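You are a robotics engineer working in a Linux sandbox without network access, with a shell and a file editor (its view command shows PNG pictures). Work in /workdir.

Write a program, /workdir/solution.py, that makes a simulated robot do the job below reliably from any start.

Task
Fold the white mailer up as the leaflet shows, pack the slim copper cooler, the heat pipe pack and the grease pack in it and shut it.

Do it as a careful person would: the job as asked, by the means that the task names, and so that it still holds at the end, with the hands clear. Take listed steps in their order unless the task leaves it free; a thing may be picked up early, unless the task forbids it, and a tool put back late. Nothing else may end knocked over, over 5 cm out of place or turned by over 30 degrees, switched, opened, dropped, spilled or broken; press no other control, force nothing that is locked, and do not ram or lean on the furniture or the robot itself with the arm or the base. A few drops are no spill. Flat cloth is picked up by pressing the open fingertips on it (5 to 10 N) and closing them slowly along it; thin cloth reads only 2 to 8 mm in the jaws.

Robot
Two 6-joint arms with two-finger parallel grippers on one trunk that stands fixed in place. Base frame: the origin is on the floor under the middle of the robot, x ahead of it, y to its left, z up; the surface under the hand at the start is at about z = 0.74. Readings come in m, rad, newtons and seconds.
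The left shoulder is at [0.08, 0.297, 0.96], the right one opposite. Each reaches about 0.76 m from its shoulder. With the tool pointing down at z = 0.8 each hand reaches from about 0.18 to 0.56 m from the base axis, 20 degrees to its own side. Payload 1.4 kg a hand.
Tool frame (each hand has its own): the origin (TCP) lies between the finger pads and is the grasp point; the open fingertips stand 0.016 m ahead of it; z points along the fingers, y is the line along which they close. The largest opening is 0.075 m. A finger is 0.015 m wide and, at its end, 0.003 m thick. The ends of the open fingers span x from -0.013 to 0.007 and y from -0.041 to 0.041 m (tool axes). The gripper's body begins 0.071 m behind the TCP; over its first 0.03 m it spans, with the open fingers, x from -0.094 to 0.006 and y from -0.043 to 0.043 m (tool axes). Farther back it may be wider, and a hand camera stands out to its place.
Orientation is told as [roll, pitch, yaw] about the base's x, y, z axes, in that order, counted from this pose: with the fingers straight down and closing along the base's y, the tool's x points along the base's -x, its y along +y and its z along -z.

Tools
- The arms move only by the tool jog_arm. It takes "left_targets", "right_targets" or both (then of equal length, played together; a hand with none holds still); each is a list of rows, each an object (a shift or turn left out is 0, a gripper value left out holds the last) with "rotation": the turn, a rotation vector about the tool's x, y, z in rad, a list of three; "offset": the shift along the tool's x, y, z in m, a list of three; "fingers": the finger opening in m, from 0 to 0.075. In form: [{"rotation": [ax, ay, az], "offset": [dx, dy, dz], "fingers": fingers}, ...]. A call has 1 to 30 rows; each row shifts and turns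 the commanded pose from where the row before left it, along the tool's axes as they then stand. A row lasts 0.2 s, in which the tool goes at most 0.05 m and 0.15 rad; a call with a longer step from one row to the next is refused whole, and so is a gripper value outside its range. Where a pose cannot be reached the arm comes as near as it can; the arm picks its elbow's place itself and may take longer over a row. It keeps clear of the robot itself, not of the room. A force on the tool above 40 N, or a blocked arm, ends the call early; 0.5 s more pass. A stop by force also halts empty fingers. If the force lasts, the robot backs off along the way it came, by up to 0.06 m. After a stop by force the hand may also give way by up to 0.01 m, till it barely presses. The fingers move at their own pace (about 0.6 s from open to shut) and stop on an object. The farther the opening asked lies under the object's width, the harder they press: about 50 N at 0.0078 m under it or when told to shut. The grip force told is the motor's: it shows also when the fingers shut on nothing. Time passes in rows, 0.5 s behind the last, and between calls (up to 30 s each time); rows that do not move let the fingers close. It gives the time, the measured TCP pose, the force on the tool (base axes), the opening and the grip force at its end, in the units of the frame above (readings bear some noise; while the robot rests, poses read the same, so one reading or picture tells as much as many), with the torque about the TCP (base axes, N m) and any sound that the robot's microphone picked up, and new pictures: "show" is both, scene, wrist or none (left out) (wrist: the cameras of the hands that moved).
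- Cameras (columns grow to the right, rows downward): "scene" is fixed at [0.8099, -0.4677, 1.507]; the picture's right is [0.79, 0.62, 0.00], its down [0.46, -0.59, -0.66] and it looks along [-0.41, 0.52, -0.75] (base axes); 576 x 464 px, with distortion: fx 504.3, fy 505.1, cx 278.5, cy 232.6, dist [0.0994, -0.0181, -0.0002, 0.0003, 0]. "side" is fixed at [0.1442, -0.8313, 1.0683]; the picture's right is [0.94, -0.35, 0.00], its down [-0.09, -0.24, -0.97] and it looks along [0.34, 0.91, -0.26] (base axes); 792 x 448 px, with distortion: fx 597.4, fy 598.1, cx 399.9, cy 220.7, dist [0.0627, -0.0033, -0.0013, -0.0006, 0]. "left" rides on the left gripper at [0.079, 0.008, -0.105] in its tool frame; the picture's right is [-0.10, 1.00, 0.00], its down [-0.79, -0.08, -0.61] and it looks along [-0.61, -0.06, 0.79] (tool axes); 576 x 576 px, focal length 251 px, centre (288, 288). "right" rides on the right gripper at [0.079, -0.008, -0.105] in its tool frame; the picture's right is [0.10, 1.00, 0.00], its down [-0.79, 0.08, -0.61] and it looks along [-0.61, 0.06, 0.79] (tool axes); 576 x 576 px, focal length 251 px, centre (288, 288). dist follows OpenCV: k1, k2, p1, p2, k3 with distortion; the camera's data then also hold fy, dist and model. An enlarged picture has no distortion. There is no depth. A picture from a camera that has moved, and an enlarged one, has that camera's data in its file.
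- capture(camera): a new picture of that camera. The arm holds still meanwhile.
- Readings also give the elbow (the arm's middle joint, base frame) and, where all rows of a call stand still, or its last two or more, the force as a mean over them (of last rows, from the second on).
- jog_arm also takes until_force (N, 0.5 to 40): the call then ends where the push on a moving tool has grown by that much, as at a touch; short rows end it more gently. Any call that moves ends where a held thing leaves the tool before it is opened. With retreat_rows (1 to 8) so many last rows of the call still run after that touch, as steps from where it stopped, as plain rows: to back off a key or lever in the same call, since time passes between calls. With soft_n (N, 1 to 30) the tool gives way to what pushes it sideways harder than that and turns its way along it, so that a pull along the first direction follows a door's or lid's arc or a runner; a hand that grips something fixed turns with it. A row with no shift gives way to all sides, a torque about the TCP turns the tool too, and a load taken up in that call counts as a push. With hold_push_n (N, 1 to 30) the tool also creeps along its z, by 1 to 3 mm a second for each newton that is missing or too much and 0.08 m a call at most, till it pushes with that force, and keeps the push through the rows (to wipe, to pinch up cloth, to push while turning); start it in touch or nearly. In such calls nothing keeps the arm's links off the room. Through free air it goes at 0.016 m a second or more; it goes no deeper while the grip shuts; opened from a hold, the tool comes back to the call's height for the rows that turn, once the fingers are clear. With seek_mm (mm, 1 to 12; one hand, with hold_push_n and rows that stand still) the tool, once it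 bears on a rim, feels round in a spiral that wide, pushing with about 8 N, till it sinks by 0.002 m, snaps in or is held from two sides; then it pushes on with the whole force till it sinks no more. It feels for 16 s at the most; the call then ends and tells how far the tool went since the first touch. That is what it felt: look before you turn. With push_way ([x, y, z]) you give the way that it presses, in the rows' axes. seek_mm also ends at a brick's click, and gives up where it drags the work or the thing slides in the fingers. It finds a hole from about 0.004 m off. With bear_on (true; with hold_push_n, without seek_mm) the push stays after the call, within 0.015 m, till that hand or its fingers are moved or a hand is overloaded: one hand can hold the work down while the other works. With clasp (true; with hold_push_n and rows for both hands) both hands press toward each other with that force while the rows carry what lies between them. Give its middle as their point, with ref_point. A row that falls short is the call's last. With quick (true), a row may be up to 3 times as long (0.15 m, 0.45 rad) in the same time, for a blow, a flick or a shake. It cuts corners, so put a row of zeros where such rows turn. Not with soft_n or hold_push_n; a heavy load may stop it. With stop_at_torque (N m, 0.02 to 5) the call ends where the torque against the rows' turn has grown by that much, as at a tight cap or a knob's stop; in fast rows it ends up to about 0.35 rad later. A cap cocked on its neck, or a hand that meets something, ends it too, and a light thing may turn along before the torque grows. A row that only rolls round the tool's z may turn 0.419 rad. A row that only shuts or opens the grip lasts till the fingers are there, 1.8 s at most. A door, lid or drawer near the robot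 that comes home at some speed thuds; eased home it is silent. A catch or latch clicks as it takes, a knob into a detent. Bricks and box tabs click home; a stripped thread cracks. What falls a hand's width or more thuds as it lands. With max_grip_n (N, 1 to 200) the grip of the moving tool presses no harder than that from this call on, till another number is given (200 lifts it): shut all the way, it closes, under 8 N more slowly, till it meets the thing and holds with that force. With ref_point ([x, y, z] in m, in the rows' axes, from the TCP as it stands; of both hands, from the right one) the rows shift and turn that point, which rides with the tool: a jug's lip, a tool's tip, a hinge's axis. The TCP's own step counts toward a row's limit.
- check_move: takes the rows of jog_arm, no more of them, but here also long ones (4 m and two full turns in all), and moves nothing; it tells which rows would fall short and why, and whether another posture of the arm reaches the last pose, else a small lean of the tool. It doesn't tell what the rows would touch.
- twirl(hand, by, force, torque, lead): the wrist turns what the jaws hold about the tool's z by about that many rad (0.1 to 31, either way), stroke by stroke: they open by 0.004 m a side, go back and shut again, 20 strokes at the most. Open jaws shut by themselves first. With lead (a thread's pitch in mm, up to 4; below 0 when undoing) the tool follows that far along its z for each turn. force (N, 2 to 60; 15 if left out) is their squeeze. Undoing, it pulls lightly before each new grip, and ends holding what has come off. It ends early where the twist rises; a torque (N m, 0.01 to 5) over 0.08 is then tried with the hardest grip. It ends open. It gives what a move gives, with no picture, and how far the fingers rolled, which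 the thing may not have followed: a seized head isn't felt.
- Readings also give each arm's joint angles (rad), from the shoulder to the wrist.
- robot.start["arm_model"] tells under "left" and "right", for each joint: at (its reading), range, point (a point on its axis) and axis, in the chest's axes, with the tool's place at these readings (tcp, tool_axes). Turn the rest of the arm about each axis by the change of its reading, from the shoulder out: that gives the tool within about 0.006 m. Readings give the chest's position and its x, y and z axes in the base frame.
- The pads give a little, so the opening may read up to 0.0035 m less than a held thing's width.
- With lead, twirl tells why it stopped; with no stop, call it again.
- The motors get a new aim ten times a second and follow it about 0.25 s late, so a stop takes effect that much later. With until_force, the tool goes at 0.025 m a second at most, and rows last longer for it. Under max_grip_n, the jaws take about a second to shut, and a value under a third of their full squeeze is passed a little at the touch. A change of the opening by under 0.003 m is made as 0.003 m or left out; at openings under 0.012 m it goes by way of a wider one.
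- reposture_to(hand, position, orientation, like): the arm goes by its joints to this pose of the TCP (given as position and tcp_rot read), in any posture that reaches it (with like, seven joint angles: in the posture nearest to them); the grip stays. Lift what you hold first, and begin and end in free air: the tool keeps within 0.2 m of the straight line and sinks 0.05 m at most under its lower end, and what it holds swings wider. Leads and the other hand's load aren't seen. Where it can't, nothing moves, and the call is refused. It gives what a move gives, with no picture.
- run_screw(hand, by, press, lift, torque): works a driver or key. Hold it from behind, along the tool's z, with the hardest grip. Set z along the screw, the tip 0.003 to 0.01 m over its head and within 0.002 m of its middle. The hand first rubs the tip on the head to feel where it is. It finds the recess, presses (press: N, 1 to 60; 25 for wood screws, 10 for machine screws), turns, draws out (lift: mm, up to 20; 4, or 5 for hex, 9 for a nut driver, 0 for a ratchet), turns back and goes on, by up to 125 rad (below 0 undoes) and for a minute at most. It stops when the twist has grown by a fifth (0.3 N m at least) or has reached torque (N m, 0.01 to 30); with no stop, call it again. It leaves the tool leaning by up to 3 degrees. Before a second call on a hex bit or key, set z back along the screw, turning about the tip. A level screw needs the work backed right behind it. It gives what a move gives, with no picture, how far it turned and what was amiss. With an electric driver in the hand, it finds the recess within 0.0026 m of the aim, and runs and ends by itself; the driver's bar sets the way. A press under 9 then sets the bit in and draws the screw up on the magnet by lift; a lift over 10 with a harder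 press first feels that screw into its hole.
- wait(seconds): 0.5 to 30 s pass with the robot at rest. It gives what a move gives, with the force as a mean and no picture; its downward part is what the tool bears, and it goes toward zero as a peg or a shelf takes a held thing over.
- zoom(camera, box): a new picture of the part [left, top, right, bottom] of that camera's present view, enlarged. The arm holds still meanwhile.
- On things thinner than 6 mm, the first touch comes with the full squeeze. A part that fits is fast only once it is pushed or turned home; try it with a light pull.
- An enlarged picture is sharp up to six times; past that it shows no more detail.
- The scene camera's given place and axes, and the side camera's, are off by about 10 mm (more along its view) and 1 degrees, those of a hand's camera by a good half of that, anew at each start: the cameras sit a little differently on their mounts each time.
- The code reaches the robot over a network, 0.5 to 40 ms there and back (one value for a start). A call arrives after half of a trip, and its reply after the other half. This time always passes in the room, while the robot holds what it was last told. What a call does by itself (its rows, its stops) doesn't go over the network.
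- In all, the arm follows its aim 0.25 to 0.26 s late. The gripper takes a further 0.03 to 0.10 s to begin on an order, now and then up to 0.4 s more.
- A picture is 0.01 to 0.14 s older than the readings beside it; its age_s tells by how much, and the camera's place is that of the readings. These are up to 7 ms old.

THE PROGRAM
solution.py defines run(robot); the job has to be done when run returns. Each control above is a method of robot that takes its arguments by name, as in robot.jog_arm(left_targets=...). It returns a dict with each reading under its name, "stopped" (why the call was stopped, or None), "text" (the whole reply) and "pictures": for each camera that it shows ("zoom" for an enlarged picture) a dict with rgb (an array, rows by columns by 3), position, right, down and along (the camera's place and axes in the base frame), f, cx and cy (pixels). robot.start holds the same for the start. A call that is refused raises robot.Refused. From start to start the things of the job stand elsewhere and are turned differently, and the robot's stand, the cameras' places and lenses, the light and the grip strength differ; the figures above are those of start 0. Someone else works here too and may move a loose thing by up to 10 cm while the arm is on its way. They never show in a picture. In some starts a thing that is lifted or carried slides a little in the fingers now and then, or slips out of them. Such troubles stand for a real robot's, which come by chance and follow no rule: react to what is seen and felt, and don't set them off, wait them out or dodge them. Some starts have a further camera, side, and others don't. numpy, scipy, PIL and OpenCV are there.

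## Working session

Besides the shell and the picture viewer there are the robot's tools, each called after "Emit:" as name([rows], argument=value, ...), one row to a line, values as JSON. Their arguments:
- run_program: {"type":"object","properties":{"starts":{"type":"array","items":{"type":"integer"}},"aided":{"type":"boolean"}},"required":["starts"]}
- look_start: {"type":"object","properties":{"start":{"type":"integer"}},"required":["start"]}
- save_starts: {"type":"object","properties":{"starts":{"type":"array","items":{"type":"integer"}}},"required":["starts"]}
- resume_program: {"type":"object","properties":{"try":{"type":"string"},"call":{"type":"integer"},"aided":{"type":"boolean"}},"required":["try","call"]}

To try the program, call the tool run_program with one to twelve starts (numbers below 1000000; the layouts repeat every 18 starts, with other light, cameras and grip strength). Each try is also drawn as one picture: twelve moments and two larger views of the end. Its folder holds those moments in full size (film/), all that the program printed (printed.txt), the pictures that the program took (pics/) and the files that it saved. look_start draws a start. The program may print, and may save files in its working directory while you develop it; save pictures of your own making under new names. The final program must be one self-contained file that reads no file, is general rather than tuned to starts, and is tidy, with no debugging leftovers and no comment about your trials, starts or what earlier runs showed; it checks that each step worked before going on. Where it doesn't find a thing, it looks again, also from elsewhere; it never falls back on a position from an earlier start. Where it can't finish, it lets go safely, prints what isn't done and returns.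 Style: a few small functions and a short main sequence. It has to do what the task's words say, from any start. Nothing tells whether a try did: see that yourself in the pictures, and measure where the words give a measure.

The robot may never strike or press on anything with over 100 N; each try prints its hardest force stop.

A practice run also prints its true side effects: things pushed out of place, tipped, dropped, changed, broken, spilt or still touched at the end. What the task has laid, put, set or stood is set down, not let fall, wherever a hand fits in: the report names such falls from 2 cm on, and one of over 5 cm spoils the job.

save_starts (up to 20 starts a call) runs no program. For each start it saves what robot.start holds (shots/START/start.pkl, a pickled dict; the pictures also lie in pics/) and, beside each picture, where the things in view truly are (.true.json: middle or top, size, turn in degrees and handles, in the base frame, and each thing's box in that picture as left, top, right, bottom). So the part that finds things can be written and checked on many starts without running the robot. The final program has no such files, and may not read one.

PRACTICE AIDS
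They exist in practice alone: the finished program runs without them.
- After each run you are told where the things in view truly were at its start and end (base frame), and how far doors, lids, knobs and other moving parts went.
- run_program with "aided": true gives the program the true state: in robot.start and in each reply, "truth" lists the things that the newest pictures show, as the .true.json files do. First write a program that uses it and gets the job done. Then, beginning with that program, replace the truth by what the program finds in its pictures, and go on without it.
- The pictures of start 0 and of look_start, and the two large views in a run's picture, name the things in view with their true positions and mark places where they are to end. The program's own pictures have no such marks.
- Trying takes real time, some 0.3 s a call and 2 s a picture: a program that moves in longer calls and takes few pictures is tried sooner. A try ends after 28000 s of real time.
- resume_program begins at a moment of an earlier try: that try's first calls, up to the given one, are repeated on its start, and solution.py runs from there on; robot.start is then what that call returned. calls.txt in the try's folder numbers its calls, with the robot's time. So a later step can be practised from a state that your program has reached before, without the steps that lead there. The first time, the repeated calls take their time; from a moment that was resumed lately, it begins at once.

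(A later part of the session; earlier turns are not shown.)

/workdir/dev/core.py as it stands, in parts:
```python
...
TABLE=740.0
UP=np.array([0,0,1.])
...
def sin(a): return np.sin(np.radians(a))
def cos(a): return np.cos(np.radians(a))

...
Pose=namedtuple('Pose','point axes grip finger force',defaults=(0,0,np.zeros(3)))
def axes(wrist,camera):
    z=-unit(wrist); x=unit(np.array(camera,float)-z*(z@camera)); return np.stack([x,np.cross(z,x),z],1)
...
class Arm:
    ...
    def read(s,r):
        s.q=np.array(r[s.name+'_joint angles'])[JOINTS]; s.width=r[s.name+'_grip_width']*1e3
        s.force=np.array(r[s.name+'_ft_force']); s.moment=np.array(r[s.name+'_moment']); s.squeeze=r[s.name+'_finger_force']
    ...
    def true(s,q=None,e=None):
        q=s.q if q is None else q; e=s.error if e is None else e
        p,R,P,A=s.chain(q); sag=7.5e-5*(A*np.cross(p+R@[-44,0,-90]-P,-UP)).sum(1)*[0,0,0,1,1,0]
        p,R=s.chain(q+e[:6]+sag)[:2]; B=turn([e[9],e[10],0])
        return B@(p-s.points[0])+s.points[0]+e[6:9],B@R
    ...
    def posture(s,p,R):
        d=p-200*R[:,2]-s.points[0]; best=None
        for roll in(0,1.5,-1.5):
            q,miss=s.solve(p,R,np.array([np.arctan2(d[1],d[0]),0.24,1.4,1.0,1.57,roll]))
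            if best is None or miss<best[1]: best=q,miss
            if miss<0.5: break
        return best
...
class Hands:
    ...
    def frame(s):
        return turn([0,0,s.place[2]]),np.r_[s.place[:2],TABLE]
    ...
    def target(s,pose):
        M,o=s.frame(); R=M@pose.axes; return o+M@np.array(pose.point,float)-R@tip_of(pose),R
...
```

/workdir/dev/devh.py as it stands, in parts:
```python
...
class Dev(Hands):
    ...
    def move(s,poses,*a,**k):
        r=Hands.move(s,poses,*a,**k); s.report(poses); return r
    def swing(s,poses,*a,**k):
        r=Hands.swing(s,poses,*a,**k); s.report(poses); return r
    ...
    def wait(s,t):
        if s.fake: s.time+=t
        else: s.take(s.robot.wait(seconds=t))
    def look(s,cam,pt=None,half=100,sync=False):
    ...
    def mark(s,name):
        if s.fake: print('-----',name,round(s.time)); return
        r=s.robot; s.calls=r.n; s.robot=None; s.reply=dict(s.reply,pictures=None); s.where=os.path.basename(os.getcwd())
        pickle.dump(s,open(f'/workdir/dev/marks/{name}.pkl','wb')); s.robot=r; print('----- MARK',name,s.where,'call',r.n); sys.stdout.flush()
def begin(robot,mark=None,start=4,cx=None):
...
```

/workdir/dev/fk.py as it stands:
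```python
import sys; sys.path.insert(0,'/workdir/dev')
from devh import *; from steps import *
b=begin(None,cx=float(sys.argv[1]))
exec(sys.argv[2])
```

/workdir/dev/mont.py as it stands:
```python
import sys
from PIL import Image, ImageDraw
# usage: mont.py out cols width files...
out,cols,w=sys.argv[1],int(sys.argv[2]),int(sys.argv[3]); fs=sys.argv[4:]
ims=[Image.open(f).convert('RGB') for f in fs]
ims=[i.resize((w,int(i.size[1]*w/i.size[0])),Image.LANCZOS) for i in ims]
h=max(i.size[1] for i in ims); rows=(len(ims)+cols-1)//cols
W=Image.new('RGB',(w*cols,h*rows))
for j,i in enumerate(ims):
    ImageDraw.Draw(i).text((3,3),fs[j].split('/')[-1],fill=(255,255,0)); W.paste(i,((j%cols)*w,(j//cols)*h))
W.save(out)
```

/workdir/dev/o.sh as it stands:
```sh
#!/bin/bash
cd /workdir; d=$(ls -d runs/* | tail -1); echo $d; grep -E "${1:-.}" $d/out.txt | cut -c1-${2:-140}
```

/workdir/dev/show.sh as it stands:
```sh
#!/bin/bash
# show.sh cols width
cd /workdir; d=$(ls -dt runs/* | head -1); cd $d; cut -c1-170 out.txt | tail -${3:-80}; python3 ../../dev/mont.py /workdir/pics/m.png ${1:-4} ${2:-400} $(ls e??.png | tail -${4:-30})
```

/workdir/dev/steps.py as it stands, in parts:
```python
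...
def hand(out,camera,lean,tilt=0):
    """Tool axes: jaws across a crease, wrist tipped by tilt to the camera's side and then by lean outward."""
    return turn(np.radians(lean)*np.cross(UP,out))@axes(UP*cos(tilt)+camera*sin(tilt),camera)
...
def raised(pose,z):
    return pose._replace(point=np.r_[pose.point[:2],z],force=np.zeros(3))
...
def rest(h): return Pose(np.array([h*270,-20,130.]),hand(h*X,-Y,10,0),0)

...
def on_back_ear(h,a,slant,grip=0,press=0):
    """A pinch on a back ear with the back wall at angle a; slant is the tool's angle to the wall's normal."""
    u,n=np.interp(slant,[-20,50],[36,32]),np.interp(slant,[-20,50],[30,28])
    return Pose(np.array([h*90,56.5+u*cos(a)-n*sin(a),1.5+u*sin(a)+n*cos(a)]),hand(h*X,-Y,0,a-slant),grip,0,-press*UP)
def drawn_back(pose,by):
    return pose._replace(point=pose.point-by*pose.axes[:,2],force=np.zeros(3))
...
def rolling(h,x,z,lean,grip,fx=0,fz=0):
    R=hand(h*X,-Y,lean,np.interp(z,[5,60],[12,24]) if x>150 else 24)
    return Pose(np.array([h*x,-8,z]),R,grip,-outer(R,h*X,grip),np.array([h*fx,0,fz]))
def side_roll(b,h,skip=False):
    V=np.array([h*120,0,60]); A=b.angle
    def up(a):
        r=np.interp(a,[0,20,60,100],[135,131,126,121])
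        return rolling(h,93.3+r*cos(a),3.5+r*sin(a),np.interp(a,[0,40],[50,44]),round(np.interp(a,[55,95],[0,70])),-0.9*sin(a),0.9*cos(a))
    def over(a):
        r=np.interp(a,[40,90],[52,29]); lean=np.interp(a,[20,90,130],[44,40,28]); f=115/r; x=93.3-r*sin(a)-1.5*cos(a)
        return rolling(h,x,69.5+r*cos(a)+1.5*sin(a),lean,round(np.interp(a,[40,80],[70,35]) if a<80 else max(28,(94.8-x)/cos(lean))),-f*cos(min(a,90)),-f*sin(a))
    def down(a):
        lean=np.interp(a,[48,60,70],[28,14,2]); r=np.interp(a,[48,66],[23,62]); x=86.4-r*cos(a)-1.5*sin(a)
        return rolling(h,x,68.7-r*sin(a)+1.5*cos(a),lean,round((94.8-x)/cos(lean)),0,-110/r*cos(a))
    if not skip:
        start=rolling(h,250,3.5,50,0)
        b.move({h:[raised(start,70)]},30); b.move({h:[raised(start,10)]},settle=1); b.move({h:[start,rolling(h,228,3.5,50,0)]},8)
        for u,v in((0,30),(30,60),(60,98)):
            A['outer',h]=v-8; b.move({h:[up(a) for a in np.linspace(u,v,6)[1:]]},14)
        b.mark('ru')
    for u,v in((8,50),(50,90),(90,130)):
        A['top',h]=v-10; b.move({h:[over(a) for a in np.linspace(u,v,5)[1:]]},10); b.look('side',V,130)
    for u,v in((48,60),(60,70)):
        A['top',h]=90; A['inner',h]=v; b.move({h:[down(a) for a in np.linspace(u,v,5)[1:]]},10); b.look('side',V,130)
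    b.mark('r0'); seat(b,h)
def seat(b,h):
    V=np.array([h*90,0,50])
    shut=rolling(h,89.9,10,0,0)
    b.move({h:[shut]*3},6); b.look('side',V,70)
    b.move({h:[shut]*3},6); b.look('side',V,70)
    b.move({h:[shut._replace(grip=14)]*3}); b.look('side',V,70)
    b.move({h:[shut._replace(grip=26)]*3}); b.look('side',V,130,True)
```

Emit:
resume_program(try="053_start4", call=303, aided=true)

```text
start 4: the program ran to its end; ended at 288 s after 27 calls; force stops 0; side effects: parcel left back ear is still touched; parcel right inner is still touched; picture: runs/054_start4/film.png
truly, at the start (base frame, m): white mailer middle [0.359, 0.013, 0.741], turned -90.0 degrees; slim copper cooler middle [0.464, 0.322, 0.748], turned 128.0 degrees; white mailer inside top [0.363, 0.013, 0.743], turned -90.0 degrees; heat pipe pack middle [0.448, -0.297, 0.748], turned -32.0 degrees; grease pack middle [0.633, 0.233, 0.748], turned -173.0 degrees; white mailer right outer wall middle [0.358, -0.115, 0.741], turned to -0.0 degrees (shut 90.0, open 0.0); white mailer right front ear middle [0.269, -0.101, 0.741], turned to -0.0 degrees (shut 90.0, open 0.0); white mailer right wall top middle [0.358, -0.152, 0.741], turned to 0.0 degrees (shut 90.0, open 0.0); white mailer right inner wall middle [0.358, -0.189, 0.741], turned to 0.0 degrees (shut 90.0, open 0.0); white mailer right back ear middle [0.448, -0.103, 0.741], turned to 0.0 degrees (shut 90.0, open 0.0); white mailer front wall middle [0.269, 0.014, 0.741], turned to 0.0 degrees (shut 90.0, open 0.0); white mailer back wall middle [0.45, 0.012, 0.741], turned to -0.0 degrees (shut 90.0, open 0.0); white mailer right lid wing middle [0.538, -0.096, 0.741], turned to 0.0 degrees (shut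 90.0, open 0.0); white mailer left front ear middle [0.271, 0.129, 0.741], turned to -0.0 degrees (shut 90.0, open 0.0); white mailer lid middle [0.539, 0.011, 0.741], turned to -0.0 degrees (shut 90.0, open 0.0); white mailer left outer wall middle [0.361, 0.14, 0.741], turned to -0.0 degrees (shut 90.0, open 0.0)
truly, at the end (base frame, m): white mailer middle [0.366, 0.012, 0.741], turned -89.0 degrees; slim copper cooler middle [0.464, 0.322, 0.748], turned 128.0 degrees; white mailer inside top [0.37, 0.012, 0.743], turned -89.0 degrees; heat pipe pack middle [0.448, -0.297, 0.748], turned -32.0 degrees; grease pack middle [0.633, 0.233, 0.748], turned -173.0 degrees; white mailer right outer wall middle [0.368, -0.082, 0.776], turned to 89.2 degrees (shut 90.0, open 0.0); white mailer right inner wall middle [0.368, -0.069, 0.779], turned to 99.7 degrees (shut 90.0, open 0.0); white mailer left back ear middle [0.398, 0.102, 0.776], turned to 91.9 degrees (shut 90.0, open 0.0); white mailer right front ear middle [0.334, -0.079, 0.776], turned to 89.4 degrees (shut 90.0, open 0.0); white mailer right back ear middle [0.402, -0.077, 0.776], turned to 89.4 degrees (shut 90.0, open 0.0); white mailer right wall top middle [0.368, -0.079, 0.811], turned to 70.1 degrees (shut 90.0, open 0.0); white mailer left front ear middle [0.33, 0.104, 0.776], turned to 84.5 degrees (shut 90.0, open 0.0); white mailer left outer wall middle [0.364, 0.14, 0.742], turned to 0.3 degrees (shut 90.0, open 0.0); white mailer left wall top middle [0.363, 0.177, 0.742], turned to -0.8 degrees (shut 90.0, open 0.0); white mailer left lid wing middle [0.43, 0.121, 0.864], turned to 0.2 degrees (shut 90.0, open 0.0); white mailer back wall middle [0.425, 0.013, 0.776], turned to 85.9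 degrees (shut 90.0, open 0.0)
truly, parts that move: white mailer right outer wall turns from 90 (shut) to 0 (open) degrees: -0 at the start, -0 to 90.5 on the way, 89.2 at the end; white mailer right front ear turns from 90 (shut) to 0 (open) degrees: -0 at the start, -45.3 to 148.9 on the way, 89.4 at the end; white mailer right wall top turns from 90 (shut) to 0 (open) degrees: 0 at the start, -1 to 96.2 on the way, 70.1 at the end; white mailer right inner wall turns from 90 (shut) to 0 (open) degrees: 0 at the start, 0 to 111.2 on the way, 99.7 at the end; white mailer right back ear turns from 90 (shut) to 0 (open) degrees: 0 at the start, 0 to 92.4 on the way, 89.4 at the end; white mailer front wall turns from 90 (shut) to 0 (open) degrees: 0 at the start, 0 to 93.8 on the way, 85.4 at the end; white mailer back wall turns from 90 (shut) to 0 (open) degrees: -0 at the start, -0 to 85.9 on the way, 85.9 at the end; white mailer right lid wing turns from 90 (shut) to 0 (open) degrees: 0 at the start, 0 to 0.1 on the way, 0.1 at the end
```

```bash
cd /workdir; dev/o.sh
```

```text
runs/054_start4
R [ 56.  -8. 101.] e [-1.1 -3.1 -2.2] F [ 5. -5.  5.] w 61.2/0 t 273
  >> e01 fe+=90 i+=33 o+=90 t+=26 | ([0.366, 0.009, 0.741], -88.0, 0)
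R [64. -8. 71.] e [ 1.9  1.3 -0.4] F [-1.  1.  7.] w 39.9/1 t 275
  >> e02 be+=92 i+=35 o+=89 t+=63 | ([0.366, 0.011, 0.741], -89.0, 0)
R [72. -8. 52.] e [-1.4  1.3  5.6] F [ 3. -2.  2.] w 26.8/3 t 277
  >> e03 be-=91 fe+=91 i+=41 o+=90 t+=92 | ([0.366, 0.011, 0.741], -89.0, 0)
R [61. -8. 27.] e [-0.1  5.9  3.1] F [ 5. -4.  4.] w 33.4/1 t 279
  >> e04 fe+=90 i+=55 t+=95 | ([0.366, 0.011, 0.741], -89.0, 0)
R [64. -8. 11.] e [-1.7  5.2  2.2] F [ 5. -4.  4.] w 30.8/0 t 281
  >> e05 be+=91 i+=64 t+=96 | ([0.366, 0.011, 0.741], -89.0, 0)
----- MARK r0 054_start4 call 318
R [90. -8. 10.] e [-1.6  5.6  3.3] F [-4.  5. -4.] w 8.4/58 t 282
  >> e06 be+=90 be-=92 i+=111 t+=69 | ([0.366, 0.013, 0.741], -89.0, 0)
R [90. -8. 10.] e [-1.5  5.6  3.3] F [-6.  5. -4.] w 8.4/58 t 284
  >> e07  | ([0.366, 0.013, 0.741], -89.0, 0)
R [90. -8. 10.] e [-2.9  6.3  2.9] F [-1.  1.  0.] w 14.4/0 t 286
  >> e08 B=86 i+=105 o+=90 t+=70 | ([0.366, 0.012, 0.741], -89.0, 0)
R [90. -8. 10.] e [-3.5  5.9  2.9] F [-0.  1. -1.] w 26.4/0 t 288
  >> e09 i+=100 | ([0.366, 0.012, 0.741], -89.0, 0)
```

```bash
cd /workdir; cat > solution.py <<'E'
import sys; sys.path.insert(0,'/workdir/dev')
from devh import *; from steps import *
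def run(robot):
    b=begin(robot,'r0'); h=1
    V=np.array([h*90,0,50])
    shut=rolling(h,89.9,10,0,0)
    b.move({h:[shut]*3},6); b.look('side',V,70); b.mark('sq')
    for n in(12,6,3):
        b.move({h:[shut]*3},6,max_grip_n=n); b.wait(3); b.move({h:[shut]}); b.look('side',V,70)
    b.move({h:[shut._replace(point=shut.point-4*UP,force=-8*UP)]*3},6); b.look('side',V,70)
    b.move({h:[shut._replace(grip=26)]*3}); b.look('side',V,130,True)
E
```

```text
(no output)
```

Emit:
resume_program(try="054_start4", call=318, aided=true)

```text
start 4: the program ran to its end; ended at 304 s after 27 calls; force stops 0; side effects: parcel left back ear is still touched; picture: runs/055_start4/film.png
truly, at the start (base frame, m): white mailer middle [0.359, 0.013, 0.741], turned -90.0 degrees; slim copper cooler middle [0.464, 0.322, 0.748], turned 128.0 degrees; white mailer inside top [0.363, 0.013, 0.743], turned -90.0 degrees; heat pipe pack middle [0.448, -0.297, 0.748], turned -32.0 degrees; grease pack middle [0.633, 0.233, 0.748], turned -173.0 degrees; white mailer right outer wall middle [0.358, -0.115, 0.741], turned to -0.0 degrees (shut 90.0, open 0.0); white mailer right front ear middle [0.269, -0.101, 0.741], turned to -0.0 degrees (shut 90.0, open 0.0); white mailer right wall top middle [0.358, -0.152, 0.741], turned to 0.0 degrees (shut 90.0, open 0.0); white mailer right inner wall middle [0.358, -0.189, 0.741], turned to 0.0 degrees (shut 90.0, open 0.0); white mailer right back ear middle [0.448, -0.103, 0.741], turned to 0.0 degrees (shut 90.0, open 0.0); white mailer front wall middle [0.269, 0.014, 0.741], turned to 0.0 degrees (shut 90.0, open 0.0); white mailer back wall middle [0.45, 0.012, 0.741], turned to -0.0 degrees (shut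 90.0, open 0.0); white mailer right lid wing middle [0.538, -0.096, 0.741], turned to 0.0 degrees (shut 90.0, open 0.0); white mailer left front ear middle [0.271, 0.129, 0.741], turned to -0.0 degrees (shut 90.0, open 0.0); white mailer lid middle [0.539, 0.011, 0.741], turned to -0.0 degrees (shut 90.0, open 0.0); white mailer left outer wall middle [0.361, 0.14, 0.741], turned to -0.0 degrees (shut 90.0, open 0.0)
truly, at the end (base frame, m): white mailer middle [0.366, 0.012, 0.742], turned -89.0 degrees; slim copper cooler middle [0.464, 0.322, 0.748], turned 128.0 degrees; heat pipe pack middle [0.448, -0.297, 0.748], turned -32.0 degrees; grease pack middle [0.633, 0.233, 0.748], turned -173.0 degrees; white mailer right outer wall middle [0.367, -0.081, 0.776], turned to 89.6 degrees (shut 90.0, open 0.0); white mailer right inner wall middle [0.367, -0.074, 0.777], turned to 98.8 degrees (shut 90.0, open 0.0); white mailer left back ear middle [0.398, 0.102, 0.776], turned to 92.4 degrees (shut 90.0, open 0.0); white mailer right front ear middle [0.334, -0.078, 0.775], turned to 89.5 degrees (shut 90.0, open 0.0); white mailer right back ear middle [0.4, -0.077, 0.776], turned to 89.5 degrees (shut 90.0, open 0.0); white mailer right wall top middle [0.367, -0.078, 0.81], turned to 80.5 degrees (shut 90.0, open 0.0); white mailer left front ear middle [0.332, 0.104, 0.775], turned to 84.5 degrees (shut 90.0, open 0.0); white mailer left outer wall middle [0.364, 0.14, 0.742], turned to 0.3 degrees (shut 90.0, open 0.0); white mailer left wall top middle [0.364, 0.177, 0.742], turned to -0.8 degrees (shut 90.0, open 0.0); white mailer left lid wing middle [0.429, 0.12, 0.864], turned to 0.2 degrees (shut 90.0, open 0.0); white mailer back wall middle [0.424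, 0.013, 0.776], turned to 86.0 degrees (shut 90.0, open 0.0); white mailer front wall middle [0.308, 0.012, 0.775], turned to 87.5 degrees (shut 90.0, open 0.0)
truly, parts that move: white mailer right outer wall turns from 90 (shut) to 0 (open) degrees: -0 at the start, -0 to 90.5 on the way, 89.6 at the end; white mailer right front ear turns from 90 (shut) to 0 (open) degrees: -0 at the start, -0 to 91.2 on the way, 89.5 at the end; white mailer right wall top turns from 90 (shut) to 0 (open) degrees: 0 at the start, 0 to 96.2 on the way, 80.5 at the end; white mailer right inner wall turns from 90 (shut) to 0 (open) degrees: 0 at the start, 0 to 110.9 on the way, 98.8 at the end; white mailer right back ear turns from 90 (shut) to 0 (open) degrees: 0 at the start, 0 to 92.4 on the way, 89.5 at the end; white mailer front wall turns from 90 (shut) to 0 (open) degrees: 0 at the start, 0 to 87.5 on the way, 87.5 at the end; white mailer back wall turns from 90 (shut) to 0 (open) degrees: -0 at the start, -0 to 86 on the way, 86 at the end; white mailer right lid wing turns from 90 (shut) to 0 (open) degrees: 0 at the start, 0 to 0.1 on the way, 0.1 at the end
```

```bash
cd /workdir; dev/o.sh
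```

```text
runs/055_start4
R [90. -8. 10.] e [-1.4  6.   3.9] F [-5.  4. -4.] w 8.4/58 t 282
  >> e01 be+=90 i+=111 t+=69 | ([0.366, 0.012, 0.741], -89.0, 0)
----- MARK sq 055_start4 call 321
R [90. -8. 10.] e [-1.7  6.4  4.1] F [-5.  6. -3.] w 8.9/15 t 284
R [90. -8. 10.] e [-1.2  5.7  3.6] F [-5.  6. -3.] w 8.9/15 t 288
  >> e02  | ([0.366, 0.012, 0.742], -89.0, 0)
R [90. -8. 10.] e [-1.2  5.7  3.6] F [-7.  5. -4.] w 9.1/7 t 290
R [90. -8. 10.] e [-1.   5.5  3.7] F [-5.  5. -4.] w 9.1/7 t 294
  >> e03 B=86 be-=92 | ([0.366, 0.012, 0.742], -89.0, 0)
R [90. -8. 10.] e [-1.   5.5  3.7] F [-6.  5. -4.] w 9.1/7 t 296
R [90. -8. 10.] e [-0.6  5.   3.3] F [-5.  5. -3.] w 9.1/7 t 300
  >> e04  | ([0.366, 0.012, 0.742], -89.0, 0)
   SOUND heard: click, click
R [90. -8.  6.] e [-1.3  1.9 -2.2] F [-3. -1. 10.] w 9.7/6 t 302
  >> e05 i+=100 t+=80 | ([0.366, 0.012, 0.741], -89.0, 0)
R [90. -8. 10.] e [ 0.1  8.2 -0.5] F [ 0.  1. -6.] w 25.6/0 t 304
  >> e06 i+=99 o+=90 | ([0.366, 0.012, 0.742], -89.0, 0)
```

```bash
cd /workdir; cat > solution.py <<'E'
import sys; sys.path.insert(0,'/workdir/dev')
from devh import *; from steps import *
def run(robot):
    b=begin(robot,'sq'); h=1
    V=np.array([h*90,0,50])
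    shut=rolling(h,89.9,10,0,0)
    b.move({h:[shut]*3},6,max_grip_n=6)
    for f in (4,8,14):
        b.move({h:[shut._replace(point=shut.point-4*UP,force=-f*UP)]*2},6); b.look('side',V,70); print(b.reply.get('heard'))
    b.move({h:[shut._replace(grip=26)]*3},max_grip_n=200); b.look('side',V,130,True)
    up=drawn_back(shut._replace(grip=26),85)
    b.move({h:[up]})
    p=Pose(np.array([h*88,-20,72]),hand(h*X,-Y,0,20),0)
    b.move({h:[raised(p,85)]*3},settle=1)
    b.move({h:[p]},6); b.look('side',V,70)
    for f in (6,12,18):
        b.move({h:[p._replace(force=-f*UP)]},6); b.look('side',V,70)
    b.move({h:[p,raised(p,110)]}); b.look('side',V,70); b.mark('r1')
E
```

```text
(no output)
```

Emit:
resume_program(try="055_start4", call=321, aided=true)

```text
start 4: the program ran to its end; ended at 300 s after 35 calls; force stops 0; side effects: parcel left back ear is still touched; picture: runs/056_start4/film.png
truly, at the start (base frame, m): white mailer middle [0.359, 0.013, 0.741], turned -90.0 degrees; slim copper cooler middle [0.464, 0.322, 0.748], turned 128.0 degrees; white mailer inside top [0.363, 0.013, 0.743], turned -90.0 degrees; heat pipe pack middle [0.448, -0.297, 0.748], turned -32.0 degrees; grease pack middle [0.633, 0.233, 0.748], turned -173.0 degrees; white mailer right outer wall middle [0.358, -0.115, 0.741], turned to -0.0 degrees (shut 90.0, open 0.0); white mailer right front ear middle [0.269, -0.101, 0.741], turned to -0.0 degrees (shut 90.0, open 0.0); white mailer right wall top middle [0.358, -0.152, 0.741], turned to 0.0 degrees (shut 90.0, open 0.0); white mailer right inner wall middle [0.358, -0.189, 0.741], turned to 0.0 degrees (shut 90.0, open 0.0); white mailer right back ear middle [0.448, -0.103, 0.741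], turned to 0.0 degrees (shut 90.0, open 0.0); white mailer front wall middle [0.269, 0.014, 0.741], turned to 0.0 degrees (shut 90.0, open 0.0); white mailer back wall middle [0.45, 0.012, 0.741], turned to -0.0 degrees (shut 90.0, open 0.0); white mailer right lid wing middle [0.538, -0.096, 0.741], turned to 0.0 degrees (shut 90.0, open 0.0); white mailer left front ear middle [0.271, 0.129, 0.741], turned to -0.0 degrees (shut 90.0, open 0.0); white mailer lid middle [0.539, 0.011, 0.741], turned to -0.0 degrees (shut 90.0, open 0.0); white mailer left outer wall middle [0.361, 0.14, 0.741], turned to -0.0 degrees (shut 90.0, open 0.0)
truly, at the end (base frame, m): white mailer middle [0.366, 0.012, 0.742], turned -89.0 degrees; slim copper cooler middle [0.464, 0.322, 0.748], turned 128.0 degrees; white mailer inside top [0.37, 0.012, 0.743], turned -89.0 degrees; heat pipe pack middle [0.448, -0.297, 0.748], turned -32.0 degrees; grease pack middle [0.633, 0.233, 0.748], turned -173.0 degrees; white mailer left back ear middle [0.398, 0.102, 0.776], turned to 92.2 degrees (shut 90.0, open 0.0); white mailer left front ear middle [0.332, 0.104, 0.775], turned to 84.5 degrees (shut 90.0, open 0.0); white mailer right wall top middle [0.368, -0.078, 0.81], turned to 86.6 degrees (shut 90.0, open 0.0); white mailer left outer wall middle [0.364, 0.14, 0.742], turned to 0.3 degrees (shut 90.0, open 0.0); white mailer right lid wing middle [0.433, -0.094, 0.864], turned to 0.1 degrees (shut 90.0, open 0.0); white mailer left wall top middle [0.364, 0.177, 0.742], turned to -0.8 degrees (shut 90.0, open 0.0); white mailer right front ear middle [0.335, -0.078, 0.775], turned to 89.5 degrees (shut 90.0, open 0.0); white mailer right inner wall middle [0.368, -0.074,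 0.776], turned to 92.8 degrees (shut 90.0, open 0.0); white mailer right outer wall middle [0.368, -0.081, 0.776], turned to 89.6 degrees (shut 90.0, open 0.0); white mailer left lid wing middle [0.429, 0.121, 0.864], turned to 0.2 degrees (shut 90.0, open 0.0); white mailer back wall middle [0.425, 0.013, 0.776], turned to 86.1 degrees (shut 90.0, open 0.0)
truly, parts that move: white mailer right outer wall turns from 90 (shut) to 0 (open) degrees: -0 at the start, -0 to 90 on the way, 89.6 at the end; white mailer right front ear turns from 90 (shut) to 0 (open) degrees: -0 at the start, -0 to 89.6 on the way, 89.5 at the end; white mailer right wall top turns from 90 (shut) to 0 (open) degrees: 0 at the start, 0 to 96.2 on the way, 86.6 at the end; white mailer right inner wall turns from 90 (shut) to 0 (open) degrees: 0 at the start, 0 to 110.9 on the way, 92.8 at the end; white mailer right back ear turns from 90 (shut) to 0 (open) degrees: 0 at the start, 0 to 91.1 on the way, 89.5 at the end; white mailer front wall turns from 90 (shut) to 0 (open) degrees: 0 at the start, 0 to 87.9 on the way, 87.9 at the end; white mailer back wall turns from 90 (shut) to 0 (open) degrees: -0 at the start, -0 to 86.1 on the way, 86.1 at the end; white mailer right lid wing turns from 90 (shut) to 0 (open) degrees: 0 at the start, 0 to 0.1 on the way, 0.1 at the end
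```

```bash
cd /workdir; dev/o.sh
```

```text
runs/056_start4
R [90. -8. 10.] e [-1.7  6.4  4.1] F [-5.  6. -3.] w 9.1/10 t 284
R [90. -8.  6.] e [-1.5  5.   4.4] F [-2. -1. 12.] w 9.1/10 t 285
  >> e01 i+=105 t+=76 | ([0.366, 0.012, 0.741], -89.0, 0)
None
   SOUND heard: click, click
R [90. -8.  6.] e [-2.   3.5  2.9] F [-1. -1. 16.] w 9.1/10 t 286
  >> e02 F=86 i+=100 t+=80 | ([0.366, 0.012, 0.741], -89.0, 0)
click, click
R [90. -8.  6.] e [-1.6  0.3 -5.3] F [-2. -0. 20.] w 9.5/7 t 287
  >> e03 B=86 F=88 | ([0.366, 0.012, 0.741], -89.0, 0)
None
R [90. -8. 10.] e [ 1.9  9.7 -0.5] F [ 1. -0. -5.] w 26.4/0 t 289
  >> e04 i+=99 o+=90 | ([0.366, 0.012, 0.742], -89.0, 0)
R [ 90. -43.  88.] e [ 0.9  1.4 -0. ] F [ 1.  1. -5.] w 26.4/0 t 291
R [ 88 -20  85] e [0.7 1.6 0.5] F [ 5. -5. -0.] w 0.0/44 t 294
R [ 88 -20  72] e [ 3.4 -1.   0.1] F [-1. -1.  4.] w 0.0/44 t 295
  >> e05 be-=92 | ([0.366, 0.012, 0.741], -89.0, 0)
R [ 88 -20  72] e [ 2.9 -2.  -1.5] F [-1.  0. 11.] w 0.0/44 t 296
  >> e06  | ([0.366, 0.012, 0.741], -89.0, 0)
R [ 88 -20  72] e [ 2.6 -2.8 -2.6] F [-1.  1. 20.] w 0.0/44 t 297
  >> e07 i+=94 t+=86 | ([0.366, 0.012, 0.741], -89.0, 0)
R [ 88 -20  72] e [ 4.4 -5.7 -5.6] F [-0. -1. 24.] w 0.0/44 t 298
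  >> e08 i+=93 t+=87 | ([0.366, 0.012, 0.741], -89.0, 0)
R [ 88 -20 110] e [1.5 2.8 0.3] F [ 0.  1. -4.] w 0.0/44 t 300
  >> e09  | ([0.366, 0.012, 0.742], -89.0, 0)
----- MARK r1 056_start4 call 356
```

```bash
cd /workdir; python3 - <<'E'
s=open('dev/steps.py').read()
i=s.index("    if not skip:")
s=s[:i].replace("def side_roll(b,h,skip=False)","def side_roll(b,h)")+'''    start=rolling(h,250,3.5,50,0)
    b.move({h:[raised(start,70)]},30); b.move({h:[raised(start,10)]},settle=1); b.move({h:[start,rolling(h,228,3.5,50,0)]},8)
    A['outer',h]=90; b.move({h:[up(a) for a in np.linspace(0,98,16)[1:]]},14); b.look('side',V,130)
    A['top',h]=90; b.move({h:[over(a) for a in np.linspace(8,130,13)[1:]]},10); b.look('side',V,130)
    A['inner',h]=70; b.move({h:[down(a) for a in np.linspace(48,70,9)[1:]]},10); b.look('side',V,130)
    seat(b,h)
def on_side(h,z,grip,press=0): return rolling(h,89.9,z,0,grip,0,-press)._replace(finger=0)
def seat(b,h):
    V=np.array([h*90,0,50]); b.angle['inner',h]=90
    b.move({h:[on_side(h,10,0)]*3},6); b.look('side',V,70)
    b.move({h:[on_side(h,10,0)]*3},6,max_grip_n=6)
    b.move({h:[on_side(h,6,0,12)]*2},6); b.look('side',V,70)
    b.move({h:[on_side(h,10,0)]+[on_side(h,10,26)]*2+[drawn_back(on_side(h,10,26),85)]},max_grip_n=200)
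    p=Pose(np.array([h*87,-20,72]),hand(h*X,-Y,0,20),0)
    b.move({h:[raised(p,85)]*3},settle=1)
    b.move({h:[p,p._replace(force=-17*UP)]},6); b.move({h:[p,raised(p,90)]}); b.look('side',V,70,True)
def take_side(b,h):
    b.move({h:[drawn_back(on_side(h,25,28),62)]},settle=1); b.move({h:[on_side(h,25,28)]},12)
    b.move({h:[on_side(h,25,0)]*3+[on_side(h,25,0,7)]})
'''
open('dev/steps.py','w').write(s)
E
cat > solution.py <<'E'
import sys; sys.path.insert(0,'/workdir/dev')
from devh import *; from steps import *
def run(robot):
    b=begin(robot,'r1'); V=np.array([0,0,50])
    take_side(b,1); held=on_back_ear(-1,86,44,26)
    b.move({-1:[held]*3+[drawn_back(held,70)]}); b.look('side',V,130,True)
    side_roll(b,-1)
    b.move({1:[on_side(1,25,0)]+[on_side(1,25,26)]*2+[drawn_back(on_side(1,25,26),85)]})
    b.swing({1:[rest(1)],-1:[rest(-1)]}); b.look('scene',V,170,True); b.mark('r2')
E
```

```text
(no output)
```

Emit:
resume_program(try="056_start4", call=356, aided=true)

```text
start 4: the program ran to its end; ended at 346 s after 52 calls; force stops 0; side effects: none; picture: runs/057_start4/film.png
truly, at the start (base frame, m): white mailer middle [0.359, 0.013, 0.741], turned -90.0 degrees; slim copper cooler middle [0.464, 0.322, 0.748], turned 128.0 degrees; white mailer inside top [0.363, 0.013, 0.743], turned -90.0 degrees; heat pipe pack middle [0.448, -0.297, 0.748], turned -32.0 degrees; grease pack middle [0.633, 0.233, 0.748], turned -173.0 degrees; white mailer right outer wall middle [0.358, -0.115, 0.741], turned to -0.0 degrees (shut 90.0, open 0.0); white mailer right front ear middle [0.269, -0.101, 0.741], turned to -0.0 degrees (shut 90.0, open 0.0); white mailer right wall top middle [0.358, -0.152, 0.741], turned to 0.0 degrees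 (shut 90.0, open 0.0); white mailer right inner wall middle [0.358, -0.189, 0.741], turned to 0.0 degrees (shut 90.0, open 0.0); white mailer right back ear middle [0.448, -0.103, 0.741], turned to 0.0 degrees (shut 90.0, open 0.0); white mailer front wall middle [0.269, 0.014, 0.741], turned to 0.0 degrees (shut 90.0, open 0.0); white mailer back wall middle [0.45, 0.012, 0.741], turned to -0.0 degrees (shut 90.0, open 0.0); white mailer right lid wing middle [0.538, -0.096, 0.741], turned to 0.0 degrees (shut 90.0, open 0.0); white mailer left front ear middle [0.271, 0.129, 0.741], turned to -0.0 degrees (shut 90.0, open 0.0); white mailer lid middle [0.539, 0.011, 0.741], turned to -0.0 degrees (shut 90.0, open 0.0); white mailer left outer wall middle [0.361, 0.14, 0.741], turned to -0.0 degrees (shut 90.0, open 0.0)
truly, at the end (base frame, m): white mailer middle [0.367, 0.01, 0.741], turned -89.0 degrees; slim copper cooler middle [0.464, 0.322, 0.748], turned 128.0 degrees; white mailer inside top [0.371, 0.01, 0.743], turned -89.0 degrees; heat pipe pack middle [0.448, -0.297, 0.748], turned -32.0 degrees; grease pack middle [0.633, 0.233, 0.748], turned -173.0 degrees; white mailer right lid wing middle [0.428, -0.096, 0.864], turned to 0.1 degrees (shut 90.0, open 0.0); white mailer left lid wing middle [0.424, 0.118, 0.864], turned to 0.2 degrees (shut 90.0, open 0.0); white mailer right wall top middle [0.369, -0.08, 0.81], turned to 85.9 degrees (shut 90.0, open 0.0); white mailer left wall top middle [0.365, 0.1, 0.81], turned to 88.5 degrees (shut 90.0, open 0.0); white mailer right outer wall middle [0.369, -0.083, 0.776], turned to 89.6 degrees (shut 90.0, open 0.0); white mailer left outer wall middle [0.365, 0.104, 0.776], turned to 89.6 degrees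 (shut 90.0, open 0.0); white mailer right front ear middle [0.337, -0.081, 0.775], turned to 89.5 degrees (shut 90.0, open 0.0); white mailer left front ear middle [0.333, 0.1, 0.775], turned to 89.5 degrees (shut 90.0, open 0.0); white mailer left inner wall middle [0.365, 0.096, 0.776], turned to 90.9 degrees (shut 90.0, open 0.0); white mailer left back ear middle [0.397, 0.101, 0.775], turned to 89.5 degrees (shut 90.0, open 0.0); white mailer lid middle [0.426, 0.011, 0.864], turned to -0.0 degrees (shut 90.0, open 0.0)
truly, parts that move: white mailer right outer wall turns from 90 (shut) to 0 (open) degrees: -0 at the start, -0 to 90.3 on the way, 89.6 at the end; white mailer right front ear turns from 90 (shut) to 0 (open) degrees: -0 at the start, -0 to 89.8 on the way, 89.5 at the end; white mailer right wall top turns from 90 (shut) to 0 (open) degrees: 0 at the start, 0 to 96.2 on the way, 85.9 at the end; white mailer right inner wall turns from 90 (shut) to 0 (open) degrees: 0 at the start, 0 to 110.9 on the way, 93.5 at the end; white mailer right back ear turns from 90 (shut) to 0 (open) degrees: 0 at the start, 0 to 91.1 on the way, 89.5 at the end; white mailer front wall turns from 90 (shut) to 0 (open) degrees: 0 at the start, 0 to 88.6 on the way, 88.6 at the end; white mailer back wall turns from 90 (shut) to 0 (open) degrees: -0 at the start, -0 to 88.2 on the way, 88.2 at the end; white mailer right lid wing turns from 90 (shut) to 0 (open) degrees: 0 at the start, 0 to 0.1 on the way, 0.1 at the end
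```

```bash
cd /workdir; dev/show.sh 2 600 60 2 | grep -E '>>|STOP|MARK|SOUND|UNR'
```

```text
  >> e01  | ([0.366, 0.013, 0.741], -89.0, 0)
  >> e02 fe-=89 i-=23 o-=86 t-=8 | ([0.366, 0.012, 0.741], -89.0, 0)
  >> e03 i-=33 o-=90 t-=98 | ([0.367, 0.01, 0.741], -89.0, 0)
  >> e04 be-=90 i-=61 | ([0.367, 0.01, 0.741], -89.0, 0)
  >> e05 i-=107 t-=73 | ([0.367, 0.01, 0.741], -89.0, 0)
   SOUND heard: click, click
  >> e06 B=88 i-=99 t-=81 | ([0.367, 0.01, 0.741], -89.0, 0)
  >> e07 i-=91 t-=88 | ([0.367, 0.01, 0.741], -89.0, 0)
  >> e08 t+=86 | ([0.367, 0.01, 0.741], -89.0, 0)
----- MARK r2 057_start4 call 408
```

View /workdir/pics/m.png

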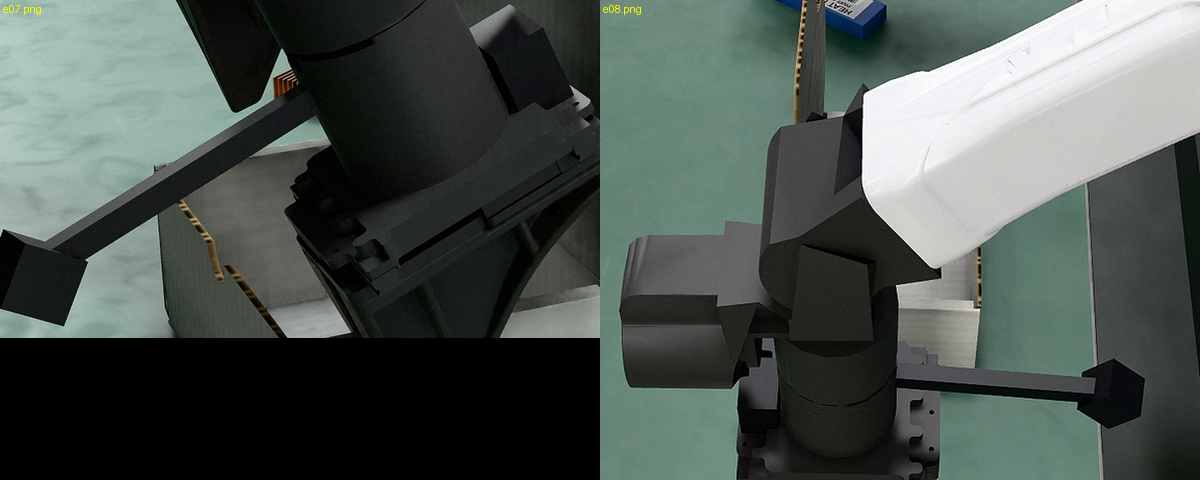

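```bash
cd /workdir; cat > dev/items.py <<'E'
import sys,json,glob; sys.path.insert(0,'/workdir/dev')
from devh import *; from steps import *
I={}
for s in range(18):
    d={}
    for f in glob.glob(f'/workdir/shots/{s}/pics/*.true.json'):
        T=json.load(open(f)); T=T if isinstance(T,list) else T.get('things',T)
        for t in T:
            if 'mailer' not in t['name']: d[t['name']]=t
    I[s]=d
pickle.dump(I,open('/workdir/dev/items.pkl','wb'))
print(I[4])
b=begin(None)
for s in range(18):
    out=[]
    for n,t in sorted(I[s].items()):
        c=np.array(t['centre'])*1e3; h=1 if c[1]<0 else -1; a=b.arm[h]; res=[]
        for k in(0,180):
            u=np.array([cos(t['yaw']+k),sin(t['yaw']+k),0]); ok=[]
            for lean in range(-45,50,15):
                R=axes(UP*cos(lean)+u*sin(lean),u); q,m=a.posture(np.r_[c[:2],TABLE+4]-R@[1,0,16],R); q2,m2=a.posture(np.r_[c[:2],TABLE+50]-R@[1,0,16],R)
                if max(m,m2)<1: ok.append(lean)
            res.append('%d..%d'%(ok[0],ok[-1]) if ok else '-')
        out.append('%s(%d,%d,%d) %s'%(n[:4],c[0],c[1],t['yaw'],'|'.join(res)))
    print(s,'  '.join(out))
E
python3 dev/items.py
```

```text
{'slim copper cooler': {'name': 'slim copper cooler', 'centre': [0.464, 0.322, 0.748], 'size': [0.08, 0.05, 0.016], 'yaw': 128.0, 'tilt': 0, 'foot_top_z': [0.74, 0.756], 'box': [141, 279, 197, 328]}, 'heat pipe pack': {'name': 'heat pipe pack', 'centre': [0.448, -0.297, 0.748], 'size': [0.12, 0.036, 0.016], 'yaw': -32.0, 'tilt': 0, 'foot_top_z': [0.74, 0.756]}, 'grease pack': {'name': 'grease pack', 'centre': [0.633, 0.233, 0.748], 'size': [0.1, 0.028, 0.016], 'yaw': -173.0, 'tilt': 0, 'foot_top_z': [0.74, 0.756]}}
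0 grea(486,250,-15) -|0..45  heat(433,-296,123) -30..45|-45..-15  slim(273,392,-38) -45..0|-45..45
1 grea(463,380,34) -|-15..45  heat(628,-268,1) -|30..45  slim(456,494,56) -|0..45
2 grea(441,445,-70) -45..45|-45..45  heat(463,-206,-147) -15..45|-  slim(249,358,-173) -45..15|-
3 grea(441,235,-49) -|-15..45  heat(641,-262,-97) -|-  slim(630,434,148) 30..45|-
4 grea(633,233,-173) 30..45|-  heat(448,-297,-32) -|-15..45  slim(464,322,128) -30..45|-45..-30
5 grea(650,385,-63) -|-  heat(497,-260,36) -|0..45  slim(448,376,29) -|-15..45
6 grea(473,328,173) -15..45|-  heat(398,-367,46) -45..-15|-30..45  slim(554,188,-9) -|15..45
7 grea(464,262,-36) -|-15..45  heat(460,-437,-154) -15..45|-  slim(383,181,0) -|-15..45
8 grea(594,268,-129) 15..45|-45..-30  heat(656,-367,-22) -|30..45  slim(593,163,162) 15..45|-
9 grea(294,363,178) -45..30|-  heat(307,-225,76) -45..0|-45..45  slim(475,448,-98) -15..45|-45..0
10 grea(369,236,60) -45..15|-45..45  heat(500,-340,-53) -|-15..45  slim(525,319,169) 0..45|-
11 grea(455,414,38) -|-15..45  heat(391,-262,59) -45..-30|-30..45  slim(273,380,-28) -45..-15|-45..45
12 grea(586,291,-166) 15..45|-  heat(487,-336,19) -|0..45  slim(350,232,120) -45..45|-45..-30
13 grea(648,148,-78) -45..-30|45..45  heat(608,-358,-146) 15..45|-  slim(502,341,-69) -45..15|-30..45
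14 grea(481,334,-166) -15..45|-  heat(615,-246,95) -|-  slim(627,226,80) -|-
15 grea(544,212,-64) -|0..45  heat(506,-347,-95) -45..45|-45..45  slim(375,226,-90) -45..15|-45..45
16 grea(480,293,-176) -15..45|-  heat(586,-291,-27) -|15..45  slim(664,292,-171) 30..45|-
17 grea(549,224,176) 0..45|-  heat(315,-380,13) -|-30..45  slim(306,162,-31) -|-30..45
```

```bash
cd /workdir; cat >> dev/steps.py <<'E'

def to_mailer(b,p):
    M,o=b.frame(); return M.T@(np.array(p,float)-o)
def reachable(b,h,pose):
    return b.arm[h].posture(*b.target(pose))[1]<0.5
def grasps(b,centre,along,width):
    for lean in(20,30,12,38,45):
        for h in sorted((1,-1),key=lambda h:-h*centre[0]):
            for u in(along,-along):
                pose=Pose(np.r_[centre[:2],3+lean/12],axes(UP*cos(lean)+u*sin(lean),u),width+22)
                if all(reachable(b,h,p) for p in(raised(pose,70),pose._replace(point=pose.point+8*Y))): return h,lean,pose
def pack(b,centre,along,width,level):
    h,lean,pick=grasps(b,centre,along,width); print('  grasp',h,lean)
    put=Pose(np.array([0,0,pick.point[2]+3+16*level]),axes(UP*cos(lean)+h*X*sin(lean),h*X),0)
    gate=put._replace(point=np.array([h*200,-10,125]))
    b.swing({h:[raised(pick,110)]}); b.move({h:[raised(pick,35)]},settle=1); b.move({h:[pick]},10,settle=1)
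    shut=pick._replace(grip=0); b.move({h:[shut]*6},max_grip_n=12); b.move({h:[raised(shut,70)]},20)
    b.swing({h:[gate]}); b.move({h:[raised(put,110)]},30,settle=1); b.move({h:[raised(put,put.point[2]+10)]},15,settle=1); b.move({h:[put._replace(force=-2*UP)]},5)
    b.look('side',np.array([0,0,50]),150); free=put._replace(grip=width+10)
    b.move({h:[free]*3+[raised(free,110),gate._replace(grip=width+10)]},25,max_grip_n=200)
E
cat > solution.py <<'E'
import sys; sys.path.insert(0,'/workdir/dev')
from devh import *; from steps import *
def run(robot):
    b=begin(robot,'r2'); I=pickle.load(open('/workdir/dev/items.pkl','rb'))[4]
    for k,n in enumerate(('slim copper cooler','heat pipe pack','grease pack')):
        t=I[n]; pack(b,to_mailer(b,np.array(t['centre'])*1e3),b.frame()[0].T@[cos(t['yaw']),sin(t['yaw']),0],t['size'][1]*1e3,k)
    b.swing({1:[rest(1)],-1:[rest(-1)]}); b.look('side',np.array([0,0,50]),170,True); b.mark('pk')
E
cat > dev/pre2.txt <<'E'
for s in (1,-1):
  for n in ('front ear','back ear','outer','top','inner'): b.angle[n,s]=90
b.angle['front']=b.angle['back']=88
E
python3 dev/fk.py 367 "$(cat dev/pre2.txt)
I=pickle.load(open('/workdir/dev/items.pkl','rb'))[4]; b.swing({1:[rest(1)],-1:[rest(-1)]})
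for k,n in enumerate(('slim copper cooler','heat pipe pack','grease pack')):
    t=I[n]; pack(b,to_mailer(b,np.array(t['centre'])*1e3),b.frame()[0].T@[cos(t['yaw']),sin(t['yaw']),0],t['size'][1]*1e3,k)
" | grep -E ':|grasp|UNR'
```

```text
  grasp -1 20
  grasp 1 20
  grasp -1 20
```

Emit:
resume_program(try="057_start4", call=408, aided=true)

```text
start 4: the program ran to its end; ended at 425 s after 90 calls; force stops 0; side effects: heat pipe pack was let fall 3 cm into its place; picture: runs/058_start4/film.png
truly, at the start (base frame, m): white mailer middle [0.359, 0.013, 0.741], turned -90.0 degrees; slim copper cooler middle [0.464, 0.322, 0.748], turned 128.0 degrees; white mailer inside top [0.363, 0.013, 0.743], turned -90.0 degrees; heat pipe pack middle [0.448, -0.297, 0.748], turned -32.0 degrees; grease pack middle [0.633, 0.233, 0.748], turned -173.0 degrees; white mailer right outer wall middle [0.358, -0.115, 0.741], turned to -0.0 degrees (shut 90.0, open 0.0); white mailer right front ear middle [0.269, -0.101, 0.741], turned to -0.0 degrees (shut 90.0, open 0.0); white mailer right wall top middle [0.358, -0.152, 0.741], turned to 0.0 degrees (shut 90.0, open 0.0); white mailer right inner wall middle [0.358, -0.189, 0.741], turned to 0.0 degrees (shut 90.0, open 0.0); white mailer right back ear middle [0.448, -0.103, 0.741], turned to 0.0 degrees (shut 90.0, open 0.0); white mailer front wall middle [0.269, 0.014, 0.741], turned to 0.0 degrees (shut 90.0, open 0.0); white mailer back wall middle [0.45, 0.012, 0.741], turned to -0.0 degrees (shut 90.0, open 0.0); white mailer right lid wing middle [0.538, -0.096, 0.741], turned to 0.0 degrees (shut 90.0, open 0.0); white mailer left front ear middle [0.271, 0.129, 0.741], turned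 to -0.0 degrees (shut 90.0, open 0.0); white mailer lid middle [0.539, 0.011, 0.741], turned to -0.0 degrees (shut 90.0, open 0.0); white mailer left outer wall middle [0.361, 0.14, 0.741], turned to -0.0 degrees (shut 90.0, open 0.0)
truly, at the end (base frame, m): white mailer middle [0.375, 0.006, 0.741], turned -85.0 degrees; slim copper cooler middle [0.373, 0.009, 0.751], turned 96.0 degrees; white mailer inside top [0.379, 0.006, 0.743], turned -85.0 degrees; heat pipe pack middle [0.42, 0.032, 0.761], turned 95.0 degrees; grease pack middle [0.361, 0.005, 0.767], turned 91.0 degrees; white mailer left lid wing middle [0.425, 0.118, 0.864], turned to 0.2 degrees (shut 90.0, open 0.0); white mailer right lid wing middle [0.444, -0.096, 0.864], turned to 0.1 degrees (shut 90.0, open 0.0); white mailer right wall top middle [0.383, -0.084, 0.81], turned to 85.9 degrees (shut 90.0, open 0.0); white mailer left wall top middle [0.367, 0.096, 0.81], turned to 88.5 degrees (shut 90.0, open 0.0); white mailer right front ear middle [0.351, -0.087, 0.774], turned to 89.5 degrees (shut 90.0, open 0.0); white mailer right outer wall middle [0.383, -0.088, 0.776], turned to 89.6 degrees (shut 90.0, open 0.0); white mailer left outer wall middle [0.367, 0.099, 0.776], turned to 89.6 degrees (shut 90.0, open 0.0); white mailer left front ear middle [0.335, 0.093, 0.774], turned to 89.5 degrees (shut 90.0, open 0.0); white mailer left inner wall middle [0.367, 0.092, 0.776], turned to 90.9 degrees (shut 90.0, open 0.0); white mailer left back ear middle [0.399, 0.098, 0.775], turned to 89.5 degrees (shut 90.0, open 0.0); white mailer lid middle [0.435, 0.011, 0.864], turned to -1.1 degrees (shut 90.0, open 0.0)
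truly, parts that move: white mailer right outer wall turns from 90 (shut) to 0 (open) degrees: -0 at the start, -0 to 90.3 on the way, 89.6 at the end; white mailer right front ear turns from 90 (shut) to 0 (open) degrees: -0 at the start, -0 to 89.8 on the way, 89.5 at the end; white mailer right wall top turns from 90 (shut) to 0 (open) degrees: 0 at the start, 0 to 86.9 on the way, 85.9 at the end; white mailer right inner wall turns from 90 (shut) to 0 (open) degrees: 0 at the start, 0 to 93.7 on the way, 93.5 at the end; white mailer right back ear turns from 90 (shut) to 0 (open) degrees: 0 at the start, 0 to 89.8 on the way, 89.5 at the end; white mailer front wall turns from 90 (shut) to 0 (open) degrees: 0 at the start, 0 to 89.3 on the way, 89.3 at the end; white mailer back wall turns from 90 (shut) to 0 (open) degrees: -0 at the start, -0 to 88.9 on the way, 88.9 at the end; white mailer right lid wing turns from 90 (shut) to 0 (open) degrees: 0 at the start, 0 to 0.1 on the way, 0.1 at the end
```

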